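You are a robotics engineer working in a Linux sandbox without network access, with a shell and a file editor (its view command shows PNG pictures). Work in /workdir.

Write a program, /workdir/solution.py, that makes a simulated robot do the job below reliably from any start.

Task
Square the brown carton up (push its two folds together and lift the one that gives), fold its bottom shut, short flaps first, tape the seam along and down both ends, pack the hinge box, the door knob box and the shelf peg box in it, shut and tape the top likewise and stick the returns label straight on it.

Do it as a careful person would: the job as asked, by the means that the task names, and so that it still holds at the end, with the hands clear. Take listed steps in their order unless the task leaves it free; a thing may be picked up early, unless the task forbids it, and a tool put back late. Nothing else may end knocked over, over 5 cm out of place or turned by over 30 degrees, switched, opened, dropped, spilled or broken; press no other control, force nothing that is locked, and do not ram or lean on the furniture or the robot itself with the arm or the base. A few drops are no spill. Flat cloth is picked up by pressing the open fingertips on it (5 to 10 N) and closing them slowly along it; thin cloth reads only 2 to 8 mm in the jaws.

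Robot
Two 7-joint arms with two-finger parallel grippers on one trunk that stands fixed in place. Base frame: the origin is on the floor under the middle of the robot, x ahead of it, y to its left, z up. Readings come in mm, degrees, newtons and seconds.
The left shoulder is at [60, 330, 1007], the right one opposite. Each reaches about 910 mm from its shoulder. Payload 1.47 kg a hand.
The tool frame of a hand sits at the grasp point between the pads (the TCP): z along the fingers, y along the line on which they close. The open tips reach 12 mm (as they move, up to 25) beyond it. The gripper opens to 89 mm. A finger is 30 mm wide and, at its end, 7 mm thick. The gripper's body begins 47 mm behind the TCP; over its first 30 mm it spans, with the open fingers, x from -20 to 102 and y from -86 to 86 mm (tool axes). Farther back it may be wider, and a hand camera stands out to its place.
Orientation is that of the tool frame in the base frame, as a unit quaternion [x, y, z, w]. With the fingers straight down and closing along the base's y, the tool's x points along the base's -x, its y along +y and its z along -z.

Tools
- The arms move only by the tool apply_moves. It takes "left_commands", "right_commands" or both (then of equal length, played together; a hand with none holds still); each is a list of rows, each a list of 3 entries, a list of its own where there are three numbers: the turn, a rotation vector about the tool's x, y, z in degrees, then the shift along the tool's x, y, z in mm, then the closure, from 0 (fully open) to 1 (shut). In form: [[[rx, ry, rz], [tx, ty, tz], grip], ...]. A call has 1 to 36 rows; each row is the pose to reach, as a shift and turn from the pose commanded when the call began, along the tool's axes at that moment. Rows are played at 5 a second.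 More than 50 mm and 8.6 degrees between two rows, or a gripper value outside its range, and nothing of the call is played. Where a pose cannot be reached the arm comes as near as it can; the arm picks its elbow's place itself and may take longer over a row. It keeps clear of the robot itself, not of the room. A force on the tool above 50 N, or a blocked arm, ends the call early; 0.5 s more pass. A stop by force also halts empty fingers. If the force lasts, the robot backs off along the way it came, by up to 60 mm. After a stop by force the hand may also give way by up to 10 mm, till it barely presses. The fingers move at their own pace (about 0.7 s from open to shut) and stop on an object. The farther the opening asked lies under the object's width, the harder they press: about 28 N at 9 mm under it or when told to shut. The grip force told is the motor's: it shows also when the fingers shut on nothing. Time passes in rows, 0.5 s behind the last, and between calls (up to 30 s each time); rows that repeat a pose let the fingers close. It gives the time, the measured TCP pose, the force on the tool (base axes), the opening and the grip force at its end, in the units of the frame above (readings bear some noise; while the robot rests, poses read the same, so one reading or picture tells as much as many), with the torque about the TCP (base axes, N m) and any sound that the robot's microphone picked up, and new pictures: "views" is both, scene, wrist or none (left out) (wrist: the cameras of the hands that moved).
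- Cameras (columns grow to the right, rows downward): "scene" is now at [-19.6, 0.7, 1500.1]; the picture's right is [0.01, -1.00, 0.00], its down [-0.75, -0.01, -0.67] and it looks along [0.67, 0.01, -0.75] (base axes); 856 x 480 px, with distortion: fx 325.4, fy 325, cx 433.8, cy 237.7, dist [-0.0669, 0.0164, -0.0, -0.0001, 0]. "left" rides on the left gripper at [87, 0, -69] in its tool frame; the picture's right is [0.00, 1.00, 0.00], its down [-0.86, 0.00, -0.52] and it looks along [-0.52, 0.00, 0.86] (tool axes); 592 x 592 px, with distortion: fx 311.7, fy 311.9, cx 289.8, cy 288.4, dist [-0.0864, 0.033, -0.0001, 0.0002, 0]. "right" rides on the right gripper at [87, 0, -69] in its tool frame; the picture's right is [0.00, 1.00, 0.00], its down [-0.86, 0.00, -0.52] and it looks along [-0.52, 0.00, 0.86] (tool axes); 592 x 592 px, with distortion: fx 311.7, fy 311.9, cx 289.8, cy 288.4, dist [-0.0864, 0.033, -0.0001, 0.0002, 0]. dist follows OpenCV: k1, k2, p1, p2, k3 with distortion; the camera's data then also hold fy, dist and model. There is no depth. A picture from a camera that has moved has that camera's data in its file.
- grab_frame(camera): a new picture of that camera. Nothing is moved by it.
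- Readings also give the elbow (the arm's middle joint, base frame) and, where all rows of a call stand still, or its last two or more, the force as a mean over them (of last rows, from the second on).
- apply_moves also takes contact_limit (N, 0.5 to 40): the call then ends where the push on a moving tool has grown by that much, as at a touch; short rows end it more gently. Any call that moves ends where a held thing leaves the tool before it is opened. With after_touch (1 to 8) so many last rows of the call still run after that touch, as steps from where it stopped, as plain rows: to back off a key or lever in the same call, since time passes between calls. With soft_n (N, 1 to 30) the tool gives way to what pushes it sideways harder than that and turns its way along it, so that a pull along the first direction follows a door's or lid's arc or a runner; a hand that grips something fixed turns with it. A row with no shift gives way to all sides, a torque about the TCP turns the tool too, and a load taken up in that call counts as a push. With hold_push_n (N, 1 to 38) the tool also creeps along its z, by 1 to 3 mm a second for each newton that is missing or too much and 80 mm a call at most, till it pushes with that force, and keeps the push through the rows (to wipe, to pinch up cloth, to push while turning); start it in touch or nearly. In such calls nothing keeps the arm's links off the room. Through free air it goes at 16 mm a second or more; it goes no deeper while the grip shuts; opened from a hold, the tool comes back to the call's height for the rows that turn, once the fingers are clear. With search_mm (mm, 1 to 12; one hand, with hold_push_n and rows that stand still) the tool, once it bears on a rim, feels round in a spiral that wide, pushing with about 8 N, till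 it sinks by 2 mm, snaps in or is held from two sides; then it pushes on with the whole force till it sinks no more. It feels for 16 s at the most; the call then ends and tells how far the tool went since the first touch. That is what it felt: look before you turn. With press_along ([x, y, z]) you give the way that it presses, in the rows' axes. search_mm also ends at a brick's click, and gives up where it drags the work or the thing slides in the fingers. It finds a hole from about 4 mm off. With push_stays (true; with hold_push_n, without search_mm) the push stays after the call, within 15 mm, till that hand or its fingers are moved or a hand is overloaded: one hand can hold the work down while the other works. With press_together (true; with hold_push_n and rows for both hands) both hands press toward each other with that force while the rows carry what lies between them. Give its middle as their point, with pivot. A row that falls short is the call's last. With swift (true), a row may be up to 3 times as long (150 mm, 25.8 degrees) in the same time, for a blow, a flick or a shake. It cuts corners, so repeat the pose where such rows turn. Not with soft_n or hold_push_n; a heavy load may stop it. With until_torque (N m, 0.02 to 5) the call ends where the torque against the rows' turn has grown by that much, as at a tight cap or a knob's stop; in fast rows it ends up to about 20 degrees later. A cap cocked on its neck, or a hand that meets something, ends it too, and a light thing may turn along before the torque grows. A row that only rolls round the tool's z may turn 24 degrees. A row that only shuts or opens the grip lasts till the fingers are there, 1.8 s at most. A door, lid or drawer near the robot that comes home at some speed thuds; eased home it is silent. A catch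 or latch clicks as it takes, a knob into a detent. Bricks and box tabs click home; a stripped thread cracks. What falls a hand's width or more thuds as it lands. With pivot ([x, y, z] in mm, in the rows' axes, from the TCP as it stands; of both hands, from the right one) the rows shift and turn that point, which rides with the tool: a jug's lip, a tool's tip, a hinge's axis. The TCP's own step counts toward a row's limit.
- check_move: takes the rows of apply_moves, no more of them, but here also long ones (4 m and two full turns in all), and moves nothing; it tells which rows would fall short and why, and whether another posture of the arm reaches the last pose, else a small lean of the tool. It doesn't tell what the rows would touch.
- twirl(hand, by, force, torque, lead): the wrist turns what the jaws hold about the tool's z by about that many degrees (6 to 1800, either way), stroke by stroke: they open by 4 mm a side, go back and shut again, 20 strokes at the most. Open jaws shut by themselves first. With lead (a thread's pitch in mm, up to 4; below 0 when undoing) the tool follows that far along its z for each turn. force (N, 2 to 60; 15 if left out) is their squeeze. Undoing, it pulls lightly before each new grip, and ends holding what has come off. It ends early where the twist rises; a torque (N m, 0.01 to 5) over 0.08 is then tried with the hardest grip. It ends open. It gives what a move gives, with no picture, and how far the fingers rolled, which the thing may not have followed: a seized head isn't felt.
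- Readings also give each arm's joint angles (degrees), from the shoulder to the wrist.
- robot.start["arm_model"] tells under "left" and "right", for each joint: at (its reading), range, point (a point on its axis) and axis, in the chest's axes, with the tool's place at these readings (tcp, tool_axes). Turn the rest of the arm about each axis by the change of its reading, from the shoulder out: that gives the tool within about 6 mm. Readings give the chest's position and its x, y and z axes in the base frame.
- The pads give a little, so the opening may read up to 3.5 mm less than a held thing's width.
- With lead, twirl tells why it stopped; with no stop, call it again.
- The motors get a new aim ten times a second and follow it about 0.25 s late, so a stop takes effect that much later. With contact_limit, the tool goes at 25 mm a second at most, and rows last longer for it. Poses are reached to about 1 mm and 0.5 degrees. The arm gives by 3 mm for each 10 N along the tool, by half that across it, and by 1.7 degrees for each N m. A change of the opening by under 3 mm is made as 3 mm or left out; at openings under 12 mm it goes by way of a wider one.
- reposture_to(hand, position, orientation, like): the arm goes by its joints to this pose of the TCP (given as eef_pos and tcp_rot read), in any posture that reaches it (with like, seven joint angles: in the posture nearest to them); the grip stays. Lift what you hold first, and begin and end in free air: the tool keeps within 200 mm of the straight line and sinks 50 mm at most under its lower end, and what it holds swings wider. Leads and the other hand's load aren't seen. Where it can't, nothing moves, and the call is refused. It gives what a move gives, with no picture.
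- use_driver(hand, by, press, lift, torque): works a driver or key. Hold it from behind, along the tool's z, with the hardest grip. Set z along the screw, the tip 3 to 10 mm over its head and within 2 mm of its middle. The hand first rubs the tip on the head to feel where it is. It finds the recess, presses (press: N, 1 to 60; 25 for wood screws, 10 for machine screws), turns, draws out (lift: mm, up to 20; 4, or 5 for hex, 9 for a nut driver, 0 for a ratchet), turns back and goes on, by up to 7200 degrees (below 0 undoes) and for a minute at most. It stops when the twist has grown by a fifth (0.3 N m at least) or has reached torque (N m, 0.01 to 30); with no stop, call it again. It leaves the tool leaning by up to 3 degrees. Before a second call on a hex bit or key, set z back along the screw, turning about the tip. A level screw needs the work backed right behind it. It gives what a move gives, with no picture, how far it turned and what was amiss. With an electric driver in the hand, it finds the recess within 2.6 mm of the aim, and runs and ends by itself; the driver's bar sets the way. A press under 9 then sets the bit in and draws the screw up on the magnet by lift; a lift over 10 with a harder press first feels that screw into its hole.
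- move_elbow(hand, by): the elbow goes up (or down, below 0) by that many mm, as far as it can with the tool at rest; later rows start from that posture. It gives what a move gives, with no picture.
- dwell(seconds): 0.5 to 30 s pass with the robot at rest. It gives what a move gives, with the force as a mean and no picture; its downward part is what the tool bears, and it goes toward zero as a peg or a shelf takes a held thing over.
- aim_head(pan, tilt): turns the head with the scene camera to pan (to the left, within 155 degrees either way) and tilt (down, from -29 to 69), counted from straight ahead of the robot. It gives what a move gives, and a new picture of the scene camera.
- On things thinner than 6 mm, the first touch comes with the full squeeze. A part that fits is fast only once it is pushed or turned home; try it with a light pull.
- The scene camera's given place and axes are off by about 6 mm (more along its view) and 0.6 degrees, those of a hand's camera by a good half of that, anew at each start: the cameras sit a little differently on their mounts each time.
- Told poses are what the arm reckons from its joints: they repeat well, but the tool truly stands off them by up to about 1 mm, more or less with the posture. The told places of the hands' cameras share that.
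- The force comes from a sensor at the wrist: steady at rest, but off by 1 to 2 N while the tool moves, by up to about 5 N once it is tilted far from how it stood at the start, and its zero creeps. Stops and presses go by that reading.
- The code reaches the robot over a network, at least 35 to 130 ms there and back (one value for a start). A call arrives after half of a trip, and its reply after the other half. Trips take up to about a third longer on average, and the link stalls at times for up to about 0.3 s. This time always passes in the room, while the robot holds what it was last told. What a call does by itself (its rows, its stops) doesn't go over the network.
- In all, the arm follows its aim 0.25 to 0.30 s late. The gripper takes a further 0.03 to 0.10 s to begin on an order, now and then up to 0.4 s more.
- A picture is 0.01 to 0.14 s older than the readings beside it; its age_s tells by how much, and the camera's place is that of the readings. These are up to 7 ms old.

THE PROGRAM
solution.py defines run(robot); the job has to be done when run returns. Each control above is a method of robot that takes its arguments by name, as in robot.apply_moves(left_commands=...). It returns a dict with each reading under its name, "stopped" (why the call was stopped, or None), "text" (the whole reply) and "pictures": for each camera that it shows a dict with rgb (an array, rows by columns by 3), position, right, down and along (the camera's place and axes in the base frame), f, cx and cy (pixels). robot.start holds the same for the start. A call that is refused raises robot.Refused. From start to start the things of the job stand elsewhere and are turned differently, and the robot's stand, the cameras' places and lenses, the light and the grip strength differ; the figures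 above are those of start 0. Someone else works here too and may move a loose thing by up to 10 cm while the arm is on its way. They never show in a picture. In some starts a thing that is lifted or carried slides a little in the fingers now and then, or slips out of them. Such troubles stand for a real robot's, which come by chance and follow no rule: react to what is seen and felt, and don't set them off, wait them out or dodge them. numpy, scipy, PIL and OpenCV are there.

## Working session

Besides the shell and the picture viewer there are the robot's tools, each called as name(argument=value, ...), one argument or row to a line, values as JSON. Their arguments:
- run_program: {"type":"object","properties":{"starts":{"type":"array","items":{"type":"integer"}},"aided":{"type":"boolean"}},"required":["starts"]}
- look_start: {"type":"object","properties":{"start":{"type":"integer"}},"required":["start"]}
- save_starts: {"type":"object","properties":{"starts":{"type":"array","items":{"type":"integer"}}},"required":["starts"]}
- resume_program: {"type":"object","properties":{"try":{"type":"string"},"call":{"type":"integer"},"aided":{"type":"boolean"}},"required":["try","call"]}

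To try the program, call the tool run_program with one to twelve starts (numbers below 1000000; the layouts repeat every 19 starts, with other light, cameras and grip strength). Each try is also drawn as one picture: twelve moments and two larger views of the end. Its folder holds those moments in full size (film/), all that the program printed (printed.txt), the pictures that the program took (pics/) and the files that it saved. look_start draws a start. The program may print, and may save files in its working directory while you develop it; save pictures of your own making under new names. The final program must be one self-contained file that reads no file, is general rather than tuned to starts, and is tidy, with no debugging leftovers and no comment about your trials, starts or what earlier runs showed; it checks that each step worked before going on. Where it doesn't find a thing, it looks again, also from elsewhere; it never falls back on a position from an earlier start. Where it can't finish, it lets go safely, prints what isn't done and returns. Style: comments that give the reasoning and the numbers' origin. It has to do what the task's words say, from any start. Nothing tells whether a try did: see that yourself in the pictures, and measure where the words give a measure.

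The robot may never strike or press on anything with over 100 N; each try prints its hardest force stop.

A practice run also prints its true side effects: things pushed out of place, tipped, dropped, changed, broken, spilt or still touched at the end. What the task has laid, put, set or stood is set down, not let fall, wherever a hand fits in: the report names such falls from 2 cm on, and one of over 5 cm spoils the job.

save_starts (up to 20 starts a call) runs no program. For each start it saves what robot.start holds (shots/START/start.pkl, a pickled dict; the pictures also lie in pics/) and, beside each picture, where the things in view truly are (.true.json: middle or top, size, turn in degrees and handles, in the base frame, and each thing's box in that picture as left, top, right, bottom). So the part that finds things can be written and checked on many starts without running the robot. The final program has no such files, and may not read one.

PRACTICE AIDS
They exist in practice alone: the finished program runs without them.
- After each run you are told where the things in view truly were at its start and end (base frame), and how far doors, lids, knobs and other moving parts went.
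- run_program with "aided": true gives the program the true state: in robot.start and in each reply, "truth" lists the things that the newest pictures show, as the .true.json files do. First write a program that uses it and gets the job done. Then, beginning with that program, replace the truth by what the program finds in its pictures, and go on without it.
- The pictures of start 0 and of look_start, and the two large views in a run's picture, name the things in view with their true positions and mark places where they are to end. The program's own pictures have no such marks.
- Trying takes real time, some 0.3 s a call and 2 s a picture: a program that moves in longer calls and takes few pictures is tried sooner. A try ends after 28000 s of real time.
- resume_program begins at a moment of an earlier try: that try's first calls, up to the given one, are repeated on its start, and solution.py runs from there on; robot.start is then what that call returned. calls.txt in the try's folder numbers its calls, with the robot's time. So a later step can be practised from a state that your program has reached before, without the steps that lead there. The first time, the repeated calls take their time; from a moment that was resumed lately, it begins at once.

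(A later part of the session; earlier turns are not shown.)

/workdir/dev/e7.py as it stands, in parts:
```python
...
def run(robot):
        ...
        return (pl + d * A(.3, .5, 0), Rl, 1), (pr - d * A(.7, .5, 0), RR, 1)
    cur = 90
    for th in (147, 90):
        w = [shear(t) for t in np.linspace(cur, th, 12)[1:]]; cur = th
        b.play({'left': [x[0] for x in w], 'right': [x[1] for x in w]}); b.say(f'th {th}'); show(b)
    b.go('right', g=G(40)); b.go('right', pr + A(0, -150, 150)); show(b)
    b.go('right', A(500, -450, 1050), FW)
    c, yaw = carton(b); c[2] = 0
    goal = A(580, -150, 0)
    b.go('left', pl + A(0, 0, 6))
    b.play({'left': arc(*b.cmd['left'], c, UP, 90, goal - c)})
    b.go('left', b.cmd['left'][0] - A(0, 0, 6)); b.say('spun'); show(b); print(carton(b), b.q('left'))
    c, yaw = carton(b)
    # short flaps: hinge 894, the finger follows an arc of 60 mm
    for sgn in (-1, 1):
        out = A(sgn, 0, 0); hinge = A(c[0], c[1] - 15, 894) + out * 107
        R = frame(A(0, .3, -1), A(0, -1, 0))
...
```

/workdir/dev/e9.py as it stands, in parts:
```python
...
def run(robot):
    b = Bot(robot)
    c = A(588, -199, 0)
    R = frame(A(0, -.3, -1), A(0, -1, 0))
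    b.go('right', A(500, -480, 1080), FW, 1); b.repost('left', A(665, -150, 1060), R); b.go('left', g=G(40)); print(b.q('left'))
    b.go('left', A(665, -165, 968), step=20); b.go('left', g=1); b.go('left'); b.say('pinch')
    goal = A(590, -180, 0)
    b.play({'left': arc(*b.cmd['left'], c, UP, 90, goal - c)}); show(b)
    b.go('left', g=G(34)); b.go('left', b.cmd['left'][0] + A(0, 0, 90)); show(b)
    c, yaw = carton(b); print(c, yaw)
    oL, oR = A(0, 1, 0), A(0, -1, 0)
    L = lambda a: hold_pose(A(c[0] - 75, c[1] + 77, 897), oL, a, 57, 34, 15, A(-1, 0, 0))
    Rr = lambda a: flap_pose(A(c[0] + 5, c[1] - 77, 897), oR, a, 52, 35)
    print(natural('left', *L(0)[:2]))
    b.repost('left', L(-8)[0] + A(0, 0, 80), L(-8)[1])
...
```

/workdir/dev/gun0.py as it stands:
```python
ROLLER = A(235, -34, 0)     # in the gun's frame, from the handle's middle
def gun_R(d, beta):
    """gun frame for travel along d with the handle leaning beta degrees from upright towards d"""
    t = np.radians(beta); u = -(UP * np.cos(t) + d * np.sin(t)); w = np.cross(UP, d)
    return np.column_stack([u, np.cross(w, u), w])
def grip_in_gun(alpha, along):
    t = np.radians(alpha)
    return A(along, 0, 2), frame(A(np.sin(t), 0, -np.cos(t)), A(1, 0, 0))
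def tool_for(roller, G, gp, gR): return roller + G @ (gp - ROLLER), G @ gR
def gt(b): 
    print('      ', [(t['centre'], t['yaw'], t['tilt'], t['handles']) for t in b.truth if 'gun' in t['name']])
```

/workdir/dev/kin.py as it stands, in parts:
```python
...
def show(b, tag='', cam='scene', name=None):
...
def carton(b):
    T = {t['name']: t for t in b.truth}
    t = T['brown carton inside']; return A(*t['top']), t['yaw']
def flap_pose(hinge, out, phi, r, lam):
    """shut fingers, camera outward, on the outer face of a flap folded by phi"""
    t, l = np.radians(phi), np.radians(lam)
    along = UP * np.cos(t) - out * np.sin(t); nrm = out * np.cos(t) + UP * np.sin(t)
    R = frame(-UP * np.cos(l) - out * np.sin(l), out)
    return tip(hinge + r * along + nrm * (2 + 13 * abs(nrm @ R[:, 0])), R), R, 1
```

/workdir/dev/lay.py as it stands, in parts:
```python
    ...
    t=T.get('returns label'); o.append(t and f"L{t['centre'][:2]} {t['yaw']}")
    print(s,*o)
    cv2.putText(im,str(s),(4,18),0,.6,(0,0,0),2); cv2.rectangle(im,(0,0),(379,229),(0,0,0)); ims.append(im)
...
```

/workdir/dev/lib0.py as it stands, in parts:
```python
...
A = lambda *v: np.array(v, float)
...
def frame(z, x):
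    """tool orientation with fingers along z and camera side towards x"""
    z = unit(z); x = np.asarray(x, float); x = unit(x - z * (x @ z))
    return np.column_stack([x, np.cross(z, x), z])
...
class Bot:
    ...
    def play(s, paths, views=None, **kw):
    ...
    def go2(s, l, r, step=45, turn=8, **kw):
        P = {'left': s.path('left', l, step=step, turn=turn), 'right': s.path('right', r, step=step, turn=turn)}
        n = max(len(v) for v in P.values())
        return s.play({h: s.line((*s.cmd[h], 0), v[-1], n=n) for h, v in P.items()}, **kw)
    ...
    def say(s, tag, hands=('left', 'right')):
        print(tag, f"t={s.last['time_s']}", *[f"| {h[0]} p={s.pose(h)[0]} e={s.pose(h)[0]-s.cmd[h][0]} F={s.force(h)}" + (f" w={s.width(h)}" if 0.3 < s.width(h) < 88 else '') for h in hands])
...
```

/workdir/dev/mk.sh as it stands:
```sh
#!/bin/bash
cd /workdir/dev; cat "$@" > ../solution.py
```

run_program(
  starts=[31,32,33,34,35,36,37],
  aided=true,
)

```text
start 31: the program ran to its end; ended at 20 s after 15 calls; force stops 0; side effects: none; picture: runs/025_start31/film.png
truly, at the start (base frame, mm): brown carton middle [624.0, -149.0, 722.0], turned -87.0 degrees; hinge box middle [648.0, 111.0, 738.0], turned -74.0 degrees; brown carton inside top [579.0, -151.0, 798.0], turned -87.0 degrees; door knob box middle [533.0, 207.0, 739.0], turned 151.0 degrees; shelf peg box middle [677.0, 303.0, 735.0], turned -70.0 degrees; returns label middle [764.0, 102.0, 795.0], turned -111.0 degrees; brown carton left bottom flap middle [537.0, -118.0, 728.0], turned to 0.0 degrees (shut 90.0, open 0.0); brown carton front bottom flap middle [535.0, -153.0, 722.0], turned to 0.0 degrees (shut 90.0, open 0.0); brown carton back bottom flap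 middle [542.0, -303.0, 731.0], turned to 0.0 degrees (shut 90.0, open 0.0); brown carton left wall middle [622.0, -114.0, 728.0], turned to 2.0 degrees (shut 90.0, open 0.0); brown carton back wall middle [630.0, -299.0, 731.0], turned to 178.0 degrees (shut 90.0, open 0.0); brown carton left top flap middle [707.0, -110.0, 728.0], turned to 0.0 degrees (shut 90.0, open 0.0); brown carton front top flap middle [712.0, -145.0, 722.0], turned to 0.0 degrees (shut 90.0, open 0.0); brown carton back top flap middle [719.0, -295.0, 731.0], turned to 0.0 degrees (shut 90.0, open 0.0)
truly, at the end (base frame, mm): brown carton middle [624.0, -149.0, 722.0], turned -87.0 degrees; hinge box middle [648.0, 111.0, 738.0], turned -74.0 degrees; brown carton inside top [579.0, -151.0, 798.0], turned -87.0 degrees; door knob box middle [533.0, 207.0, 739.0], turned 151.0 degrees; shelf peg box middle [677.0, 303.0, 735.0], turned -70.0 degrees; returns label middle [764.0, 102.0, 795.0], turned -111.0 degrees
truly, parts that move: brown carton left bottom flap turns from 90 (shut) to 0 (open) degrees: 0 at the start, 0 to 0 on the way, 0 at the end; brown carton front bottom flap turns from 90 (shut) to 0 (open) degrees: 0 at the start, 0 to 0 on the way, 0 at the end; brown carton back bottom flap turns from 90 (shut) to 0 (open) degrees: 0 at the start, 0 to 0 on the way, 0 at the end; brown carton left wall turns from 90 (shut) to 0 (open) degrees: 2 at the start, 2 to 2 on the way, 2 at the end; brown carton back wall turns from 90 (shut) to 0 (open) degrees: 178 at the start, 178 to 178 on the way, 178 at the end; brown carton left top flap turns from 90 (shut) to 0 (open) degrees: 0 at the start, 0 to 0 on the way, 0 at the end; brown carton front top flap turns from 90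 (shut) to 0 (open) degrees: 0 at the start, 0 to 0 on the way, 0 at the end; brown carton back top flap turns from 90 (shut) to 0 (open) degrees: 0 at the start, 0 to 0 on the way, 0 at the end

start 32: the program ran to its end; ended at 21 s after 15 calls; force stops 0; side effects: none; picture: runs/025_start32/film.png
truly, at the start (base frame, mm): brown carton middle [534.0, -228.0, 722.0], turned -65.0 degrees; hinge box middle [549.0, -6.0, 738.0], turned -105.0 degrees; brown carton inside top [494.0, -247.0, 798.0], turned -65.0 degrees; door knob box middle [715.0, 141.0, 739.0], turned 173.0 degrees; shelf peg box middle [451.0, 109.0, 735.0], turned 72.0 degrees; returns label middle [723.0, 14.0, 795.0], turned -90.0 degrees; brown carton back bottom flap middle [517.0, -401.0, 731.0], turned to 0.0 degrees (shut 90.0, open 0.0); brown carton front bottom flap middle [453.0, -266.0, 722.0], turned to 0.0 degrees (shut 90.0, open 0.0); brown carton left bottom flap middle [442.0, -232.0, 728.0], turned to 0.0 degrees (shut 90.0, open 0.0); brown carton back wall middle [597.0, -364.0, 731.0], turned to 178.0 degrees (shut 90.0, open 0.0); brown carton left wall middle [519.0, -196.0, 728.0], turned to 2.0 degrees (shut 90.0, open 0.0); label feeder middle [749.0, 14.0, 757.0], turned -90.0 degrees; brown carton back top flap middle [678.0, -326.0, 731.0], turned to 0.0 degrees (shut 90.0, open 0.0); brown carton left top flap middle [596.0, -160.0, 728.0], turned to 0.0 degrees (shut 90.0, open 0.0); brown carton front top flap middle [614.0, -190.0, 722.0], turned to 0.0 degrees (shut 90.0, open 0.0); red tape gun middle [612.0, -606.0, 749.0], turned 10.0 degrees
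truly, at the end (base frame, mm): brown carton middle [534.0, -228.0, 722.0], turned -65.0 degrees; hinge box middle [549.0, -6.0, 738.0], turned -105.0 degrees; brown carton inside top [494.0, -247.0, 798.0], turned -65.0 degrees; door knob box middle [715.0, 141.0, 739.0], turned 173.0 degrees; shelf peg box middle [451.0, 109.0, 735.0], turned 72.0 degrees; returns label middle [723.0, 14.0, 795.0], turned -90.0 degrees; red tape gun middle [612.0, -606.0, 749.0], turned 10.0 degrees; brown carton right bottom flap middle [535.0, -432.0, 724.0], turned to -0.0 degrees (shut 90.0, open 0.0)
truly, parts that move: brown carton back bottom flap turns from 90 (shut) to 0 (open) degrees: 0 at the start, 0 to 0 on the way, 0 at the end; brown carton front bottom flap turns from 90 (shut) to 0 (open) degrees: 0 at the start, 0 to 0 on the way, 0 at the end; brown carton left bottom flap turns from 90 (shut) to 0 (open) degrees: 0 at the start, 0 to 0 on the way, 0 at the end; brown carton back wall turns from 90 (shut) to 0 (open) degrees: 178 at the start, 178 to 178 on the way, 178 at the end; brown carton left wall turns from 90 (shut) to 0 (open) degrees: 2 at the start, 2 to 2 on the way, 2 at the end; brown carton back top flap turns from 90 (shut) to 0 (open) degrees: 0 at the start, 0 to 0 on the way, 0 at the end; brown carton left top flap turns from 90 (shut) to 0 (open) degrees: 0 at the start, 0 to 0 on the way, 0 at the end; brown carton front top flap turns from 90 (shut) to 0 (open) degrees: 0 at the start, 0 to 0 on the way, 0 at the end

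start 33: the program ran to its end; ended at 20 s after 15 calls; force stops 0; side effects: none; picture: runs/025_start33/film.png
truly, at the start (base frame, mm): brown carton middle [563.0, -191.0, 722.0], turned -92.0 degrees; hinge box middle [509.0, 104.0, 738.0], turned -111.0 degrees; brown carton inside top [519.0, -189.0, 798.0], turned -92.0 degrees; door knob box middle [624.0, 134.0, 739.0], turned 128.0 degrees; shelf peg box middle [622.0, 238.0, 735.0], turned -105.0 degrees; returns label middle [786.0, 0.0, 795.0], turned -58.0 degrees; brown carton back bottom flap middle [468.0, -337.0, 731.0], turned to 0.0 degrees (shut 90.0, open 0.0); brown carton front bottom flap middle [474.0, -187.0, 722.0], turned to 0.0 degrees (shut 90.0, open 0.0); brown carton left bottom flap middle [480.0, -152.0, 728.0], turned to 0.0 degrees (shut 90.0, open 0.0); brown carton back wall middle [557.0, -341.0, 731.0], turned to 178.0 degrees (shut 90.0, open 0.0); brown carton left wall middle [565.0, -156.0, 728.0], turned to 2.0 degrees (shut 90.0, open 0.0); brown carton back top flap middle [646.0, -345.0, 731.0], turned to 0.0 degrees (shut 90.0, open 0.0); brown carton front top flap middle [652.0, -195.0, 722.0], turned to 0.0 degrees (shut 90.0, open 0.0); brown carton left top flap middle [649.0, -160.0, 728.0], turned to 0.0 degrees (shut 90.0, open 0.0)
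truly, at the end (base frame, mm): brown carton middle [563.0, -191.0, 722.0], turned -92.0 degrees; hinge box middle [509.0, 104.0, 738.0], turned -111.0 degrees; brown carton inside top [519.0, -189.0, 798.0], turned -92.0 degrees; door knob box middle [624.0, 134.0, 739.0], turned 128.0 degrees; shelf peg box middle [622.0, 238.0, 735.0], turned -105.0 degrees; returns label middle [786.0, 0.0, 795.0], turned -58.0 degrees
truly, parts that move: brown carton back bottom flap turns from 90 (shut) to 0 (open) degrees: 0 at the start, 0 to 0 on the way, 0 at the end; brown carton front bottom flap turns from 90 (shut) to 0 (open) degrees: 0 at the start, 0 to 0 on the way, 0 at the end; brown carton left bottom flap turns from 90 (shut) to 0 (open) degrees: 0 at the start, 0 to 0 on the way, 0 at the end; brown carton back wall turns from 90 (shut) to 0 (open) degrees: 178 at the start, 178 to 178 on the way, 178 at the end; brown carton left wall turns from 90 (shut) to 0 (open) degrees: 2 at the start, 2 to 2 on the way, 2 at the end; brown carton back top flap turns from 90 (shut) to 0 (open) degrees: 0 at the start, 0 to 0 on the way, 0 at the end; brown carton front top flap turns from 90 (shut) to 0 (open) degrees: 0 at the start, 0 to 0 on the way, 0 at the end; brown carton left top flap turns from 90 (shut) to 0 (open) degrees: 0 at the start, 0 to 0 on the way, 0 at the end

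start 34: the program ran to its end; ended at 21 s after 15 calls; force stops 0; side effects: none; picture: runs/025_start34/film.png
truly, at the start (base frame, mm): brown carton middle [625.0, -217.0, 722.0], turned -87.0 degrees; hinge box middle [535.0, 29.0, 738.0], turned -89.0 degrees; brown carton inside top [581.0, -219.0, 798.0], turned -87.0 degrees; door knob box middle [569.0, 175.0, 739.0], turned -37.0 degrees; shelf peg box middle [736.0, 162.0, 735.0], turned -1.0 degrees; returns label middle [660.0, 10.0, 795.0], turned -76.0 degrees; brown carton back bottom flap middle [544.0, -371.0, 731.0], turned to 0.0 degrees (shut 90.0, open 0.0); brown carton front bottom flap middle [536.0, -221.0, 722.0], turned to 0.0 degrees (shut 90.0, open 0.0); brown carton left bottom flap middle [539.0, -186.0, 728.0], turned to 0.0 degrees (shut 90.0, open 0.0); label feeder middle [686.0, 16.0, 757.0], turned -76.0 degrees; brown carton back wall middle [632.0, -367.0, 731.0], turned to 178.0 degrees (shut 90.0, open 0.0); brown carton left wall middle [623.0, -182.0, 728.0], turned to 2.0 degrees (shut 90.0, open 0.0); brown carton back top flap middle [721.0, -362.0, 731.0], turned to 0.0 degrees (shut 90.0, open 0.0); brown carton left top flap middle [708.0, -178.0, 728.0], turned to 0.0 degrees (shut 90.0, open 0.0); brown carton front top flap middle [714.0, -213.0, 722.0], turned to 0.0 degrees (shut 90.0, open 0.0)
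truly, at the end (base frame, mm): brown carton middle [625.0, -217.0, 722.0], turned -87.0 degrees; hinge box middle [535.0, 29.0, 738.0], turned -89.0 degrees; brown carton inside top [581.0, -219.0, 798.0], turned -87.0 degrees; door knob box middle [569.0, 175.0, 739.0], turned -37.0 degrees; shelf peg box middle [736.0, 162.0, 735.0], turned -1.0 degrees; returns label middle [660.0, 10.0, 795.0], turned -76.0 degrees
truly, parts that move: brown carton back bottom flap turns from 90 (shut) to 0 (open) degrees: 0 at the start, 0 to 0 on the way, 0 at the end; brown carton front bottom flap turns from 90 (shut) to 0 (open) degrees: 0 at the start, 0 to 0 on the way, 0 at the end; brown carton left bottom flap turns from 90 (shut) to 0 (open) degrees: 0 at the start, 0 to 0 on the way, 0 at the end; brown carton back wall turns from 90 (shut) to 0 (open) degrees: 178 at the start, 178 to 178 on the way, 178 at the end; brown carton left wall turns from 90 (shut) to 0 (open) degrees: 2 at the start, 2 to 2 on the way, 2 at the end; brown carton back top flap turns from 90 (shut) to 0 (open) degrees: 0 at the start, 0 to 0 on the way, 0 at the end; brown carton left top flap turns from 90 (shut) to 0 (open) degrees: 0 at the start, 0 to 0 on the way, 0 at the end; brown carton front top flap turns from 90 (shut) to 0 (open) degrees: 0 at the start, 0 to 0 on the way, 0 at the end

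start 35: the program ran to its end; ended at 21 s after 15 calls; force stops 0; side effects: none; picture: runs/025_start35/film.png
truly, at the start (base frame, mm): brown carton middle [631.0, -253.0, 722.0], turned -83.0 degrees; hinge box middle [578.0, -36.0, 738.0], turned -45.0 degrees; brown carton inside top [587.0, -259.0, 798.0], turned -83.0 degrees; door knob box middle [679.0, 89.0, 739.0], turned -159.0 degrees; shelf peg box middle [590.0, 195.0, 735.0], turned -64.0 degrees; returns label middle [830.0, 46.0, 795.0], turned -68.0 degrees; brown carton left bottom flap middle [542.0, -229.0, 728.0], turned to 0.0 degrees (shut 90.0, open 0.0); brown carton front bottom flap middle [543.0, -264.0, 722.0], turned to 0.0 degrees (shut 90.0, open 0.0); brown carton back bottom flap middle [562.0, -413.0, 731.0], turned to 0.0 degrees (shut 90.0, open 0.0); brown carton left wall middle [627.0, -218.0, 728.0], turned to 2.0 degrees (shut 90.0, open 0.0); brown carton back wall middle [650.0, -402.0, 731.0], turned to 178.0 degrees (shut 90.0, open 0.0); brown carton left top flap middle [711.0, -207.0, 728.0], turned to 0.0 degrees (shut 90.0, open 0.0)
truly, at the end (base frame, mm): brown carton middle [631.0, -253.0, 722.0], turned -83.0 degrees; hinge box middle [578.0, -36.0, 738.0], turned -45.0 degrees; brown carton inside top [587.0, -259.0, 798.0], turned -83.0 degrees; door knob box middle [679.0, 89.0, 739.0], turned -159.0 degrees; shelf peg box middle [590.0, 195.0, 735.0], turned -64.0 degrees; returns label middle [830.0, 46.0, 795.0], turned -68.0 degrees
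truly, parts that move: brown carton left bottom flap turns from 90 (shut) to 0 (open) degrees: 0 at the start, 0 to 0 on the way, 0 at the end; brown carton front bottom flap turns from 90 (shut) to 0 (open) degrees: 0 at the start, 0 to 0 on the way, 0 at the end; brown carton back bottom flap turns from 90 (shut) to 0 (open) degrees: 0 at the start, 0 to 0 on the way, 0 at the end; brown carton left wall turns from 90 (shut) to 0 (open) degrees: 2 at the start, 2 to 2 on the way, 2 at the end; brown carton back wall turns from 90 (shut) to 0 (open) degrees: 178 at the start, 178 to 178 on the way, 178 at the end; brown carton left top flap turns from 90 (shut) to 0 (open) degrees: 0 at the start, 0 to 0 on the way, 0 at the end; brown carton back top flap turns from 90 (shut) to 0 (open) degrees: 0 at the start, 0 to 0 on the way, 0 at the end; brown carton front top flap turns from 90 (shut) to 0 (open) degrees: 0 at the start, 0 to 0 on the way, 0 at the end

start 36: the program ran to its end; ended at 21 s after 15 calls; force stops 0; side effects: none; picture: runs/025_start36/film.png
truly, at the start (base frame, mm): brown carton middle [571.0, -130.0, 722.0], turned -94.0 degrees; hinge box middle [448.0, 158.0, 738.0], turned -60.0 degrees; brown carton inside top [526.0, -127.0, 798.0], turned -94.0 degrees; door knob box middle [541.0, 124.0, 739.0], turned -77.0 degrees; shelf peg box middle [644.0, 239.0, 735.0], turned 132.0 degrees; returns label middle [703.0, 130.0, 795.0], turned -90.0 degrees; brown carton front bottom flap middle [482.0, -124.0, 722.0], turned to 0.0 degrees (shut 90.0, open 0.0); brown carton left bottom flap middle [488.0, -89.0, 728.0], turned to 0.0 degrees (shut 90.0, open 0.0); brown carton back bottom flap middle [472.0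, -273.0, 731.0], turned to 0.0 degrees (shut 90.0, open 0.0); brown carton left wall middle [573.0, -95.0, 728.0], turned to 2.0 degrees (shut 90.0, open 0.0); brown carton back wall middle [561.0, -279.0, 731.0], turned to 178.0 degrees (shut 90.0, open 0.0); brown carton left top flap middle [658.0, -100.0, 728.0], turned to 0.0 degrees (shut 90.0, open 0.0); brown carton front top flap middle [659.0, -136.0, 722.0], turned to 0.0 degrees (shut 90.0, open 0.0); brown carton back top flap middle [649.0, -285.0, 731.0], turned to 0.0 degrees (shut 90.0, open 0.0); label feeder middle [729.0, 130.0, 757.0], turned -90.0 degrees
truly, at the end (base frame, mm): brown carton middle [571.0, -130.0, 722.0], turned -94.0 degrees; hinge box middle [448.0, 158.0, 738.0], turned -60.0 degrees; brown carton inside top [526.0, -127.0, 798.0], turned -94.0 degrees; door knob box middle [541.0, 124.0, 739.0], turned -77.0 degrees; shelf peg box middle [644.0, 239.0, 735.0], turned 132.0 degrees; returns label middle [703.0, 130.0, 795.0], turned -90.0 degrees
truly, parts that move: brown carton front bottom flap turns from 90 (shut) to 0 (open) degrees: 0 at the start, 0 to 0 on the way, 0 at the end; brown carton left bottom flap turns from 90 (shut) to 0 (open) degrees: 0 at the start, 0 to 0 on the way, 0 at the end; brown carton back bottom flap turns from 90 (shut) to 0 (open) degrees: 0 at the start, 0 to 0 on the way, 0 at the end; brown carton left wall turns from 90 (shut) to 0 (open) degrees: 2 at the start, 2 to 2 on the way, 2 at the end; brown carton back wall turns from 90 (shut) to 0 (open) degrees: 178 at the start, 178 to 178 on the way, 178 at the end; brown carton left top flap turns from 90 (shut) to 0 (open) degrees: 0 at the start, 0 to 0 on the way, 0 at the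 end; brown carton front top flap turns from 90 (shut) to 0 (open) degrees: 0 at the start, 0 to 0 on the way, 0 at the end; brown carton back top flap turns from 90 (shut) to 0 (open) degrees: 0 at the start, 0 to 0 on the way, 0 at the end

start 37: the program ran to its end; ended at 21 s after 15 calls; force stops 0; side effects: none; picture: runs/025_start37/film.png
truly, at the start (base frame, mm): brown carton middle [562.0, -214.0, 722.0], turned -14.0 degrees; hinge box middle [460.0, 155.0, 738.0], turned 104.0 degrees; brown carton inside top [552.0, -257.0, 798.0], turned -14.0 degrees; door knob box middle [577.0, 75.0, 739.0], turned 14.0 degrees; shelf peg box middle [631.0, 291.0, 735.0], turned 123.0 degrees; returns label middle [694.0, 58.0, 795.0], turned -114.0 degrees; brown carton left bottom flap middle [508.0, -288.0, 728.0], turned to 0.0 degrees (shut 90.0, open 0.0); label feeder middle [718.0, 48.0, 757.0], turned -114.0 degrees; brown carton front bottom flap middle [541.0, -300.0, 722.0], turned to 0.0 degrees (shut 90.0, open 0.0); brown carton left wall middle [528.0, -205.0, 728.0], turned to 2.0 degrees (shut 90.0, open 0.0); red tape gun middle [612.0, -506.0, 749.0], turned 10.0 degrees; brown carton back bottom flap middle [686.0, -336.0, 731.0], turned to 0.0 degrees (shut 90.0, open 0.0); brown carton left top flap middle [549.0, -123.0, 728.0], turned to 0.0 degrees (shut 90.0, open 0.0); brown carton back wall middle [708.0, -250.0, 731.0], turned to 178.0 degrees (shut 90.0, open 0.0); brown carton front top flap middle [584.0, -128.0, 722.0], turned to 0.0 degrees (shut 90.0, open 0.0); brown carton back top flap middle [729.0, -164.0, 731.0], turned to 0.0 degrees (shut 90.0, open 0.0)
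truly, at the end (base frame, mm): brown carton middle [562.0, -214.0, 722.0], turned -14.0 degrees; hinge box middle [460.0, 155.0, 738.0], turned 104.0 degrees; brown carton inside top [552.0, -257.0, 798.0], turned -14.0 degrees; door knob box middle [577.0, 75.0, 739.0], turned 14.0 degrees; shelf peg box middle [631.0, 291.0, 735.0], turned 123.0 degrees; returns label middle [694.0, 58.0, 795.0], turned -114.0 degrees
truly, parts that move: brown carton left bottom flap turns from 90 (shut) to 0 (open) degrees: 0 at the start, 0 to 0 on the way, 0 at the end; brown carton front bottom flap turns from 90 (shut) to 0 (open) degrees: 0 at the start, 0 to 0 on the way, 0 at the end; brown carton left wall turns from 90 (shut) to 0 (open) degrees: 2 at the start, 2 to 2 on the way, 2 at the end; brown carton back bottom flap turns from 90 (shut) to 0 (open) degrees: 0 at the start, 0 to 0 on the way, 0 at the end; brown carton left top flap turns from 90 (shut) to 0 (open) degrees: 0 at the start, 0 to 0 on the way, 0 at the end; brown carton back wall turns from 90 (shut) to 0 (open) degrees: 178 at the start, 178 to 178 on the way, 178 at the end; brown carton front top flap turns from 90 (shut) to 0 (open) degrees: 0 at the start, 0 to 0 on the way, 0 at the end; brown carton back top flap turns from 90 (shut) to 0 (open) degrees: 0 at the start, 0 to 0 on the way, 0 at the end
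```

```bash
cd /workdir/dev; python3 - <<'E'
s=open('lay.py').read()
s=s.replace("""    T={}
""","""    T={}
    import pickle
    for f in sorted(glob.glob(f'/workdir/runs/02[45]_start{s+19}/*.pkl')):
        for t in pickle.load(open(f,'rb'))[1]: T.setdefault(t['name'],t)
""")
s=s.replace("    print(s,*o)","    t=T.get('carton leaflet'); o.append(t and f\"P{t['centre'][:2]} {t['yaw']} {t['size']}\")\n    print(s,*o)")
open('lay.py','w').write(s)
E
python3 lay.py
```

```text
0 C[629.0, -155.0] -90.0 G[662.0, -556.0] 10.0 L[791.0, 58.0] -121.0 None
1 C[684.0, -223.0] -96.0 G[662.0, -556.0] 10.0 L[699.0, 101.0] -105.0 None
2 C[592.0, -164.0] -93.0 G[662.0, -506.0] 10.0 L[761.0, 106.0] -86.0 None
3 C[660.0, -213.0] -90.0 L[840.0, 49.0] -86.0 None
4 C[638.0, 4.0] -79.0 G[612.0, -456.0] 10.0 L[703.0, 215.0] -92.0 None
5 C[662.0, -134.0] -88.0 G[712.0, -606.0] 10.0 L[827.0, 38.0] -114.0 None
6 C[578.0, -105.0] -90.0 G[612.0, -506.0] 10.0 L[703.0, 130.0] -90.0 None
7 C[620.0, -138.0] -66.0 G[662.0, -556.0] 10.0 L[748.0, 106.0] -95.0 None
8 C[691.0, -185.0] -97.0 G[612.0, -656.0] 10.0 L[713.0, 9.0] -69.0 None
9 C[661.0, -178.0] -89.0 G[712.0, -556.0] 10.0 L[792.0, 65.0] -80.0 None
10 C[645.0, -277.0] -66.0 G[662.0, -656.0] 10.0 L[787.0, -72.0] -91.0 None
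11 C[557.0, -220.0] -84.0 G[612.0, -606.0] 10.0 L[709.0, 54.0] -88.0 None
12 C[624.0, -149.0] -87.0 G[662.0, -506.0] 10.0 L[764.0, 102.0] -111.0 None
13 C[534.0, -228.0] -65.0 G[612.0, -606.0] 10.0 L[723.0, 14.0] -90.0 None
14 C[563.0, -191.0] -92.0 G[662.0, -556.0] 10.0 L[786.0, 0.0] -58.0 None
15 C[625.0, -217.0] -87.0 G[662.0, -606.0] 10.0 L[660.0, 10.0] -76.0 None
16 C[631.0, -253.0] -83.0 G[712.0, -606.0] 10.0 L[830.0, 46.0] -68.0 None
17 C[571.0, -130.0] -94.0 G[612.0, -506.0] 10.0 L[703.0, 130.0] -90.0 None
18 C[562.0, -214.0] -14.0 G[612.0, -506.0] 10.0 L[694.0, 58.0] -114.0 None
```

View /workdir/v/lay.png

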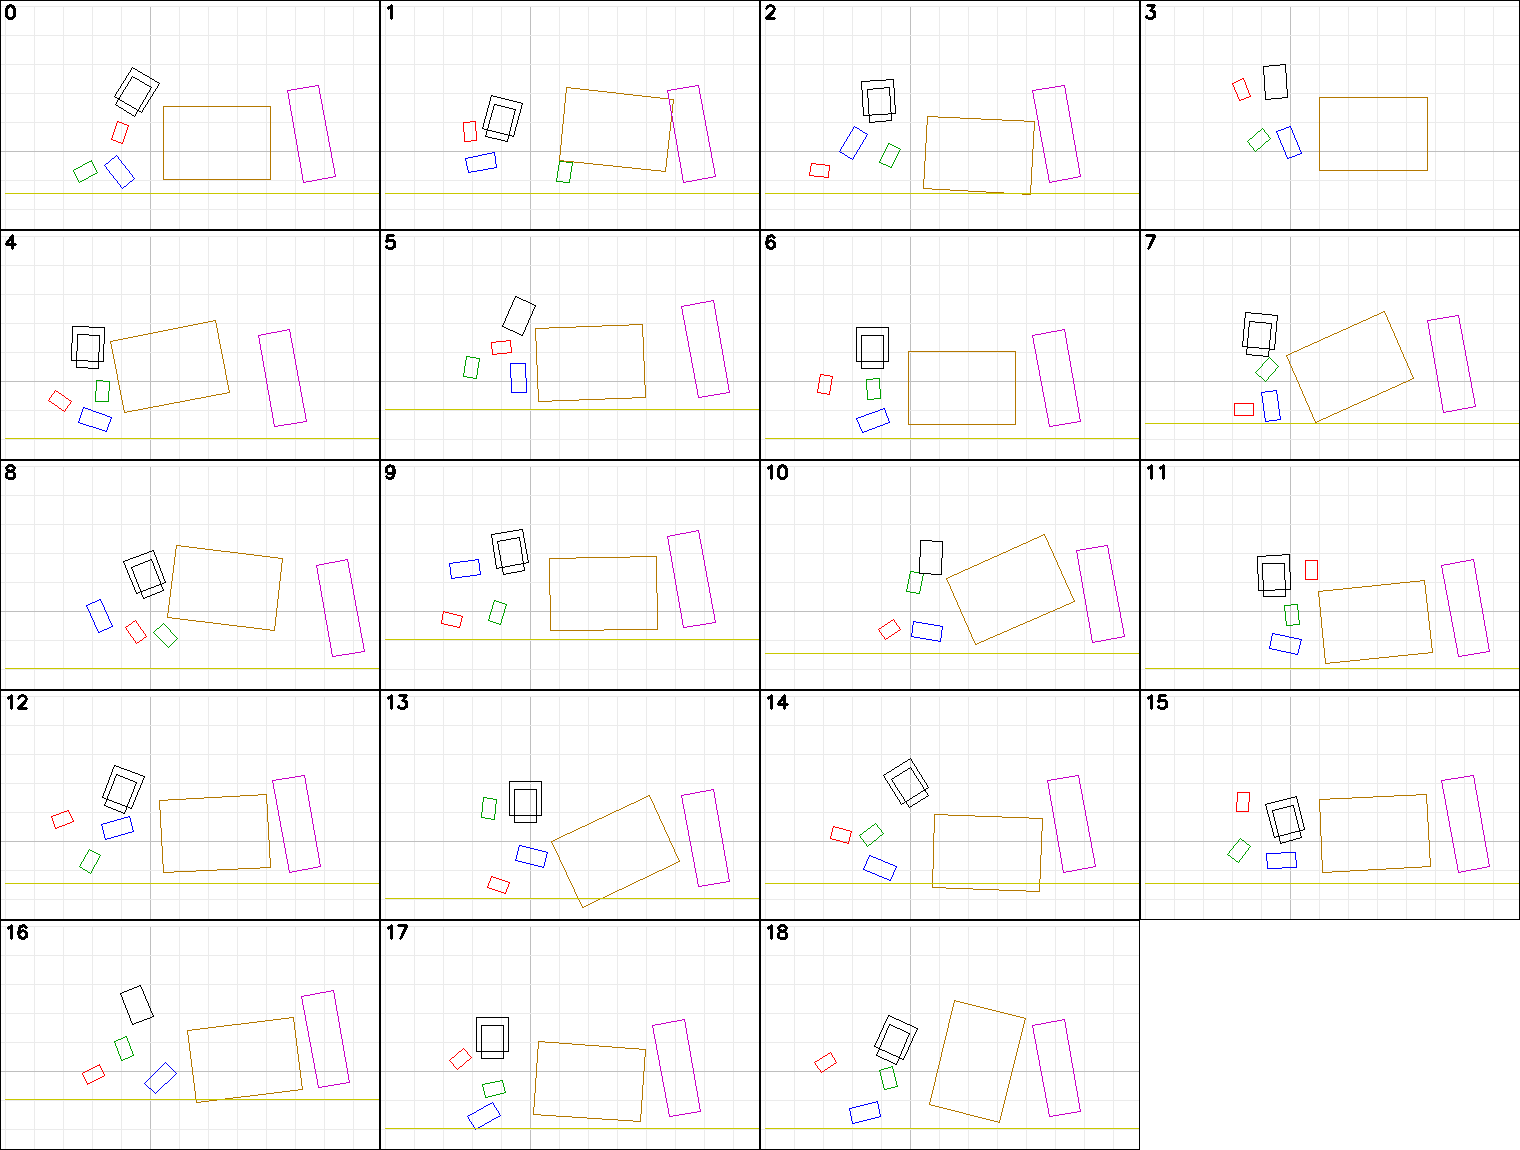

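```bash
cd /workdir/dev; python3 - <<'E'
s=open('e9.py').read()
s=s.replace("R = frame(A(0, -.3, -1), A(0, -1, 0))","R = frame(A(0, -.8, -1), A(0, -1, 0))")
s=s.replace("b.repost('left', A(665, -150, 1060), R)","b.repost('left', A(665, -95, 1050), R)")
s=s.replace("A(665, -165, 968)","A(665, -135, 968)")
s=s.replace("goal = A(590, -180, 0)","goal = A(580, -150, 0)")
open('e9.py','w').write(s)
E
./mk.sh lib0.py kin.py gun0.py e9.py; sed -i 's/^d=.*//' L; cat > L <<'E'
#!/bin/bash
cd /workdir; d=$(ls -dt runs/* | head -1); echo $d; cat $d/log.txt | cut -c1-${1:-220}
E
sed -i 's/ls -d runs\/\* | tail -1/ls -dt runs\/* | head -1/' M
```

```text
(no output)
```

resume_program(
  try="021_start0",
  call=100,
  aided=true,
)

```text
start 0: the program ran to its end; ended at 175 s after 22 calls; force stops 1, the hardest at 54 N; side effects: returns back bottom is still touched; returns front bottom is still touched; picture: runs/026_start0/film.png
truly, at the start (base frame, mm): brown carton middle [629.0, -155.0, 722.0], turned -90.0 degrees; hinge box middle [530.0, 106.0, 738.0], turned -142.0 degrees; brown carton inside top [584.0, -155.0, 798.0], turned -90.0 degrees; door knob box middle [532.0, 223.0, 739.0], turned 119.0 degrees; shelf peg box middle [667.0, 103.0, 735.0], turned 161.0 degrees; returns label middle [791.0, 58.0, 795.0], turned -121.0 degrees; brown carton back bottom flap middle [539.0, -305.0, 731.0], turned to 0.0 degrees (shut 90.0, open 0.0); brown carton front bottom flap middle [540.0, -155.0, 722.0], turned to 0.0 degrees (shut 90.0, open 0.0); brown carton left bottom flap middle [544.0, -120.0, 728.0], turned to 0.0 degrees (shut 90.0, open 0.0); brown carton back wall middle [628.0, -305.0, 731.0], turned to 178.0 degrees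 (shut 90.0, open 0.0); brown carton left wall middle [629.0, -120.0, 728.0], turned to 2.0 degrees (shut 90.0, open 0.0)
truly, at the end (base frame, mm): brown carton middle [607.0, -215.0, 847.0], turned 11.0 degrees; hinge box middle [530.0, 106.0, 738.0], turned -142.0 degrees; brown carton inside top [593.0, -139.0, 891.0], turned 11.0 degrees; door knob box middle [532.0, 223.0, 739.0], turned 119.0 degrees; shelf peg box middle [667.0, 103.0, 735.0], turned 161.0 degrees; returns label middle [791.0, 58.0, 795.0], turned -121.0 degrees; brown carton front bottom flap middle [606.0, -207.0, 934.0], turned to 12.2 degrees (shut 90.0, open 0.0); brown carton left bottom flap middle [520.0, -153.0, 901.0], turned to 77.6 degrees (shut 90.0, open 0.0); brown carton back bottom flap middle [580.0, -72.0, 934.0], turned to 13.2 degrees (shut 90.0, open 0.0); brown carton right bottom flap middle [666.0, -125.0, 901.0], turned to 78.4 degrees (shut 90.0, open 0.0); brown carton left wall middle [483.0, -160.0, 847.0], turned to 89.8 degrees (shut 90.0, open 0.0); brown carton back wall middle [579.0, -64.0, 846.0], turned to 90.2 degrees (shut 90.0, open 0.0); brown carton right wall middle [703.0, -118.0, 847.0], turned to 89.8 degrees (shut 90.0, open 0.0); brown carton front top flap middle [607.0, -215.0, 758.0], turned to -1.1 degrees (shut 90.0, open 0.0); brown carton left top flap middle [482.0, -160.0, 762.0], turned to -1.3 degrees (shut 90.0, open 0.0); brown carton back top flap middle [579.0, -64.0, 758.0], turned to 0.9 degrees (shut 90.0, open 0.0)
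truly, parts that move: brown carton back bottom flap turns from 90 (shut) to 0 (open) degrees: 0 at the start, -0.2 to 14 on the way, 13.2 at the end; brown carton front bottom flap turns from 90 (shut) to 0 (open) degrees: 0 at the start, 0 to 14 on the way, 12.2 at the end; brown carton left bottom flap turns from 90 (shut) to 0 (open) degrees: 0 at the start, 0 to 77.8 on the way, 77.6 at the end; brown carton back wall turns from 90 (shut) to 0 (open) degrees: 178 at the start, 90.1 to 178 on the way, 90.2 at the end; brown carton left wall turns from 90 (shut) to 0 (open) degrees: 2 at the start, 2 to 89.9 on the way, 89.8 at the end; brown carton right bottom flap turns from 90 (shut) to 0 (open) degrees: 77.3 at the start, 77.2 to 78.5 on the way, 78.4 at the end; brown carton right wall turns from 90 (shut) to 0 (open) degrees: 88.2 at the start, 87.4 to 89.9 on the way, 89.8 at the end; brown carton right top flap turns from 90 (shut) to 0 (open) degrees: 0.5 at the start, 0.5 to 0.5 on the way, 0.5 at the end
```

```bash
cd /workdir/dev; ./L 200; ./M 4 1.1 330,70,650,330
```

```text
runs/026_start0
[ 15.6  44.9  20.3  52.2  21.2  66.7 -67.3]
pinch t=151.0 | l p=[ 664.8 -135.2  968. ] e=[-0.2 -0.2  0. ] F=[-1.  -0.1  0.1] w=3.6 | r p=[ 499.9 -479.1 1079.5] e=[-0.1  0.9 -0.5] F=[0.2 0.2 0.4]
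     [1] C [578, -227, 846] y0 t90; th=87.4; b:L77 R77 F0 B-0; t:L-1 F1 B0
     [2] C [578, -227, 846] y0 t90; th=87.4; b:L77 R77 F0 B-0; t:L-1 F1 B0
[ 578. -150.  891.] 0.0
(array([  33. ,   18.5,   16.7,   94.6,  -19.3,   58.9, -122.7]), np.float64(0.001450089094580085))
[  31.7   16.3   18.7   84.9  -17.4   70.5 -126.4] [-24.5  11.4  18.3  99.8  32.   76.2  74.1]
     [3] C [578, -227, 846] y0 t90; th=87.4; b:L77 R77 F0 B-0; t:L-1 F1 B0
(0, 0) t=169.5 | l p=[496.6 -88.4 982.2] e=[ 0.2 -0.4 -0.3] F=[-0.4  0.5  0.5] w=33.9 | r p=[ 583.  -254.6  968.9] e=[ 0.  -0.3 -1. ] F=[ 0.3 -0.6  0. ]
     [4] C [578, -227, 847] y0 t90; th=87.4; b:L77 R77 F0 B0; t:L-1 F1 B0
(15, 15) t=171.5 | l p=[ 495.9 -100.8  980.9] e=[-0.5  2.  -0.2] F=[-2.3  5.4  1.5] w=34.8 | r p=[ 584.5 -241.5  971.2] e=[ 1.5 -3.3  0.4] F=[ 2.6 -4.8  0.2]
     [5] C [586, -224, 846] y2 t90; th=89.4; b:L77 R78 F10 B10; t:L-1 F1 B0
(40, 45) t=173.5 | l p=[ 497.7 -111.7  978.6] e=[ 1.3 13.4  8.1] F=[-12.8  28.7  15.8] w=40.5 | r p=[ 592.  -233.8  971. ] e=[  9.  -25.9  13.3] F=[  4.9 -29.4  16.5]
     [6] C [597, -221, 846] y6 t90; th=89.9; b:L78 R78 F14 B14; t:L-1 F0 B-1
STOP stopped in row 5 (right hand): the force on the tool passed its limit at 54 N (the reading
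```

View /workdir/v/a.png

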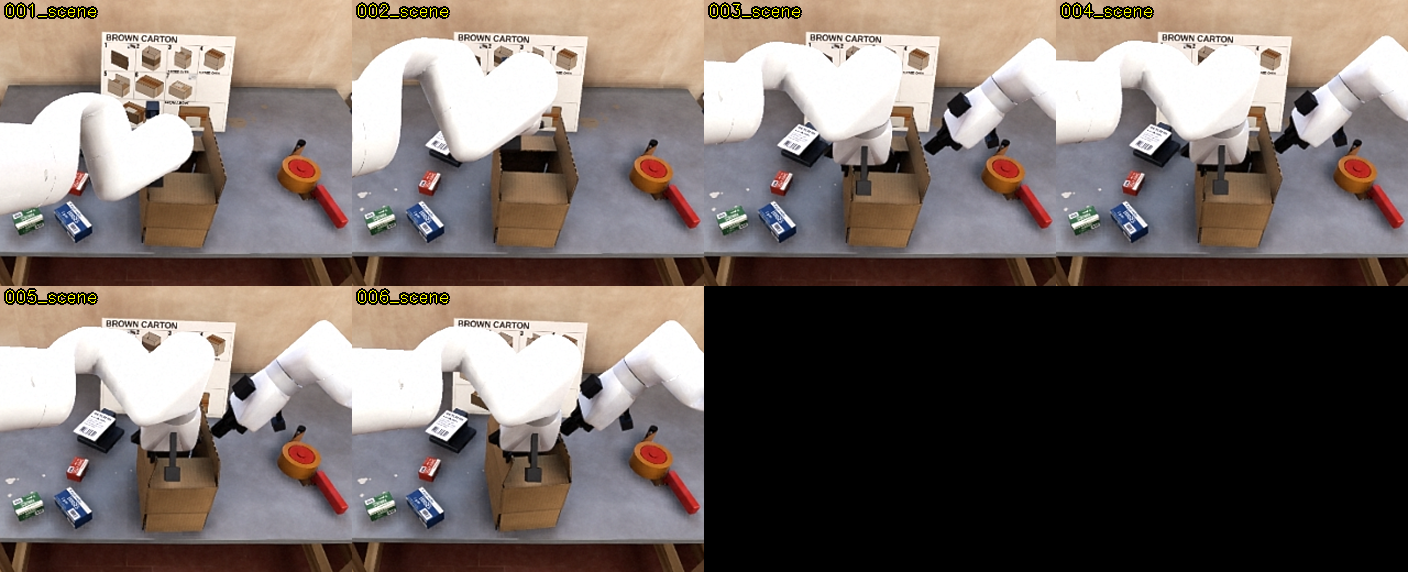

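```bash
cd /workdir/dev; cat > e8.py <<'E'
def run(robot):
    b = Bot(robot); show(b)
    c, yaw = carton(b); print(c, yaw)
    out = {'left': A(0, 1, 0), 'right': A(0, -1, 0)}
    hinge = {h: A(c[0], c[1], 894) + out[h] * 112 for h in out}
    at = lambda h, a: flap_pose(hinge[h], out[h], a, 56, np.interp(a, [115, 160], [20, 8]))
    b.go2(*[(at(h, 70)[0] + A(0, 0, 50), at(h, 70)[1]) for h in out])
    b.go2(*[at(h, 70) for h in out], step=20)
    for a0, a1 in ((70, 110), (110, 140), (140, 150), (150, 158), (158, 120), (120, 80), (80, 120), (120, 160), (160, 168), (168, 120), (120, 80)):
        b.play({h: [at(h, a) for a in np.linspace(a0, a1, 6)[1:]] for h in out}); b.say(f'phi {a1}')
        if a1 in (150, 158, 80, 168): show(b)
    b.go2(*[(b.cmd[h][0] + A(0, 0, 160) + 40 * out[h],) for h in out]); show(b)
E
./mk.sh lib0.py kin.py e8.py
```

```text
(no output)
```

resume_program(
  try="021_start0",
  call=100,
  aided=true,
)

```text
start 0: the program ran to its end; ended at 164 s after 21 calls; force stops 0; side effects: none; picture: runs/027_start0/film.png
truly, at the start (base frame, mm): brown carton middle [629.0, -155.0, 722.0], turned -90.0 degrees; hinge box middle [530.0, 106.0, 738.0], turned -142.0 degrees; brown carton inside top [584.0, -155.0, 798.0], turned -90.0 degrees; door knob box middle [532.0, 223.0, 739.0], turned 119.0 degrees; shelf peg box middle [667.0, 103.0, 735.0], turned 161.0 degrees; returns label middle [791.0, 58.0, 795.0], turned -121.0 degrees; brown carton back bottom flap middle [539.0, -305.0, 731.0], turned to 0.0 degrees (shut 90.0, open 0.0); brown carton front bottom flap middle [540.0, -155.0, 722.0], turned to 0.0 degrees (shut 90.0, open 0.0); brown carton left bottom flap middle [544.0, -120.0, 728.0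], turned to 0.0 degrees (shut 90.0, open 0.0); brown carton back wall middle [628.0, -305.0, 731.0], turned to 178.0 degrees (shut 90.0, open 0.0); brown carton left wall middle [629.0, -120.0, 728.0], turned to 2.0 degrees (shut 90.0, open 0.0)
truly, at the end (base frame, mm): brown carton middle [511.0, -197.0, 846.0], turned -91.0 degrees; hinge box middle [530.0, 106.0, 738.0], turned -142.0 degrees; brown carton inside top [587.0, -197.0, 891.0], turned -91.0 degrees; door knob box middle [532.0, 223.0, 739.0], turned 119.0 degrees; shelf peg box middle [667.0, 103.0, 735.0], turned 161.0 degrees; returns label middle [791.0, 58.0, 795.0], turned -121.0 degrees; brown carton back bottom flap middle [664.0, -204.0, 935.0], turned to -0.2 degrees (shut 90.0, open 0.0); brown carton front bottom flap middle [511.0, -197.0, 935.0], turned to 0.1 degrees (shut 90.0, open 0.0); brown carton right bottom flap middle [588.0, -274.0, 889.0], turned to 96.5 degrees (shut 90.0, open 0.0); brown carton left bottom flap middle [587.0, -126.0, 889.0], turned to 96.9 degrees (shut 90.0, open 0.0); brown carton left wall middle [589.0, -88.0, 846.0], turned to 88.0 degrees (shut 90.0, open 0.0); brown carton right wall middle [586.0, -312.0, 846.0], turned to 88.0 degrees (shut 90.0, open 0.0); brown carton back wall middle [664.0, -204.0, 846.0], turned to 92.0 degrees (shut 90.0, open 0.0); brown carton left top flap middle [589.0, -87.0, 762.0], turned to -1.3 degrees (shut 90.0, open 0.0); brown carton right top flap middle [586.0, -312.0, 762.0], turned to 0.5 degrees (shut 90.0, open 0.0); brown carton back top flap middle [664.0, -204.0, 758.0], turned to 0.7 degrees (shut 90.0, open 0.0)
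truly, parts that move: brown carton back bottom flap turns from 90 (shut) to 0 (open) degrees: 0 at the start, -0.2 to 0 on the way, -0.2 at the end; brown carton front bottom flap turns from 90 (shut) to 0 (open) degrees: 0 at the start, 0 to 0.1 on the way, 0.1 at the end; brown carton left bottom flap turns from 90 (shut) to 0 (open) degrees: 0 at the start, 0 to 169.2 on the way, 96.9 at the end; brown carton back wall turns from 90 (shut) to 0 (open) degrees: 178 at the start, 91.8 to 178 on the way, 92 at the end; brown carton left wall turns from 90 (shut) to 0 (open) degrees: 2 at the start, 2 to 88.2 on the way, 88 at the end; brown carton right bottom flap turns from 90 (shut) to 0 (open) degrees: 77.3 at the start, 77.3 to 169.1 on the way, 96.5 at the end; brown carton right wall turns from 90 (shut) to 0 (open) degrees: 88.2 at the start, 88 to 88.2 on the way, 88 at the end; brown carton right top flap turns from 90 (shut) to 0 (open) degrees: 0.5 at the start, 0.5 to 0.5 on the way, 0.5 at the end
```

```bash
cd /workdir/dev; ./L 200; tail -1 $(ls -dt ../runs/* | head -1)/calls.txt
```

```text
runs/027_start0
     [1] C [511, -198, 846] y-90 t90; th=88.2; b:L77 R77 F0 B-0; t:L-1 R0 F1
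[ 588. -199.  891.] -90.0
phi 110 t=143.7 | l p=[ 587.3 -135.1  909. ] e=[-0.7 -0.7  0.5] F=[0.3 0.1 2.1] | r p=[ 587.7 -263.4  909.3] e=[-0.3  0.2  0.8] F=[-0.1 -0.1  1.8]
phi 140 t=145.4 | l p=[ 587.1 -129.6  886.3] e=[-0.9 -2.1  1.6] F=[-0.2 -2.1  2.5] | r p=[ 587.8 -270.5  886.2] e=[-0.2 -0.   1.5] F=[0.2 1.3 3.1]
phi 150 t=147.0 | l p=[ 586.7 -125.2  879.4] e=[-1.3 -2.6  1.7] F=[-0.6 -2.2  3.3] | r p=[ 587.8 -275.3  878.5] e=[-0.2  0.1  0.8] F=[0.2 1.6 2.1]
     [2] C [511, -198, 846] y-90 t90; th=88.1; b:L149 R150 F0 B-0; t:L-1 R0 B0
phi 158 t=148.8 | l p=[ 587.4 -119.   872.5] e=[-0.6 -1.2 -0.3] F=[ 0.  -2.2  1.8] | r p=[ 587.7 -280.4  873.9] e=[-0.3 -0.2  1.1] F=[0.  2.  2.4]
     [3] C [511, -198, 846] y-90 t90; th=88.1; b:L160 R158 F0 B-0; t:L-1 R0 B0
phi 120 t=151.4 | l p=[ 587.9 -133.5  900.6] e=[-0.1 -0.3  0.3] F=[ 0.  -1.2  1.1] | r p=[ 588.  -264.9  900.3] e=[ 0.  -0.1 -0. ] F=[0.3 0.2 1.9]
phi 80 t=153.0 | l p=[ 588.  -133.6  931.8] e=[ 0.  -0.9 -0.1] F=[-0.6 -0.1  0.4] | r p=[ 587.8 -265.8  931.2] e=[-0.2 -0.5 -0.7] F=[0.4 0.1 0. ]
     [4] C [511, -197, 846] y-90 t90; th=88.1; b:L90 R89 F0 B-0; t:L-1 R0 B0
phi 120 t=154.8 | l p=[ 587.5 -134.1  900.5] e=[-0.5 -0.9  0.2] F=[-0.2 -0.5  1.6] | r p=[ 587.7 -265.   900. ] e=[-0.3 -0.2 -0.3] F=[0.9 0.8 1.4]
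phi 160 t=156.4 | l p=[ 587.2 -117.1  871.6] e=[-0.8 -0.7 -0.1] F=[-0.1 -2.3  2.2] | r p=[ 587.5 -281.   871.5] e=[-0.5  0.6 -0.2] F=[0.8 1.9 1.5]
phi 168 t=158.1 | l p=[ 587.5 -111.1  868.5] e=[-0.5 -1.4  0.9] F=[-0.3 -2.6  1.8] | r p=[ 587.8 -288.5  867.3] e=[-0.2 -0.2 -0.3] F=[0.2 2.3 1.9]
     [5] C [511, -197, 846] y-90 t90; th=88; b:L169 R169 F0 B-0; t:L-1 R0 B1
phi 120 t=159.9 | l p=[ 588.  -133.5  900.9] e=[ 0.  -0.3  0.6] F=[ 0.1 -0.7  1.3] | r p=[ 588.6 -265.8  900.6] e=[ 0.6 -1.   0.3] F=[0.4 0.1 1. ]
phi 80 t=161.5 | l p=[ 587.8 -133.2  932. ] e=[-0.2 -0.5  0.1] F=[-0.5 -0.2  0.3] | r p=[ 587.5 -265.7  931.7] e=[-0.5 -0.4 -0.2] F=[0.1 0.1 0. ]
     [6] C [511, -197, 846] y-91 t90; th=88; b:L97 R96 F0 B-0; t:L-1 R0 B1
     [7] C [511, -197, 846] y-91 t90; th=88; b:L97 R96 F0 B-0; t:L-1 R0 B1
121 164.0 s grab_frame
```

```bash
cd /workdir/dev; ./mk.sh lib0.py kin.py gun0.py e9.py
```

```text
(no output)
```

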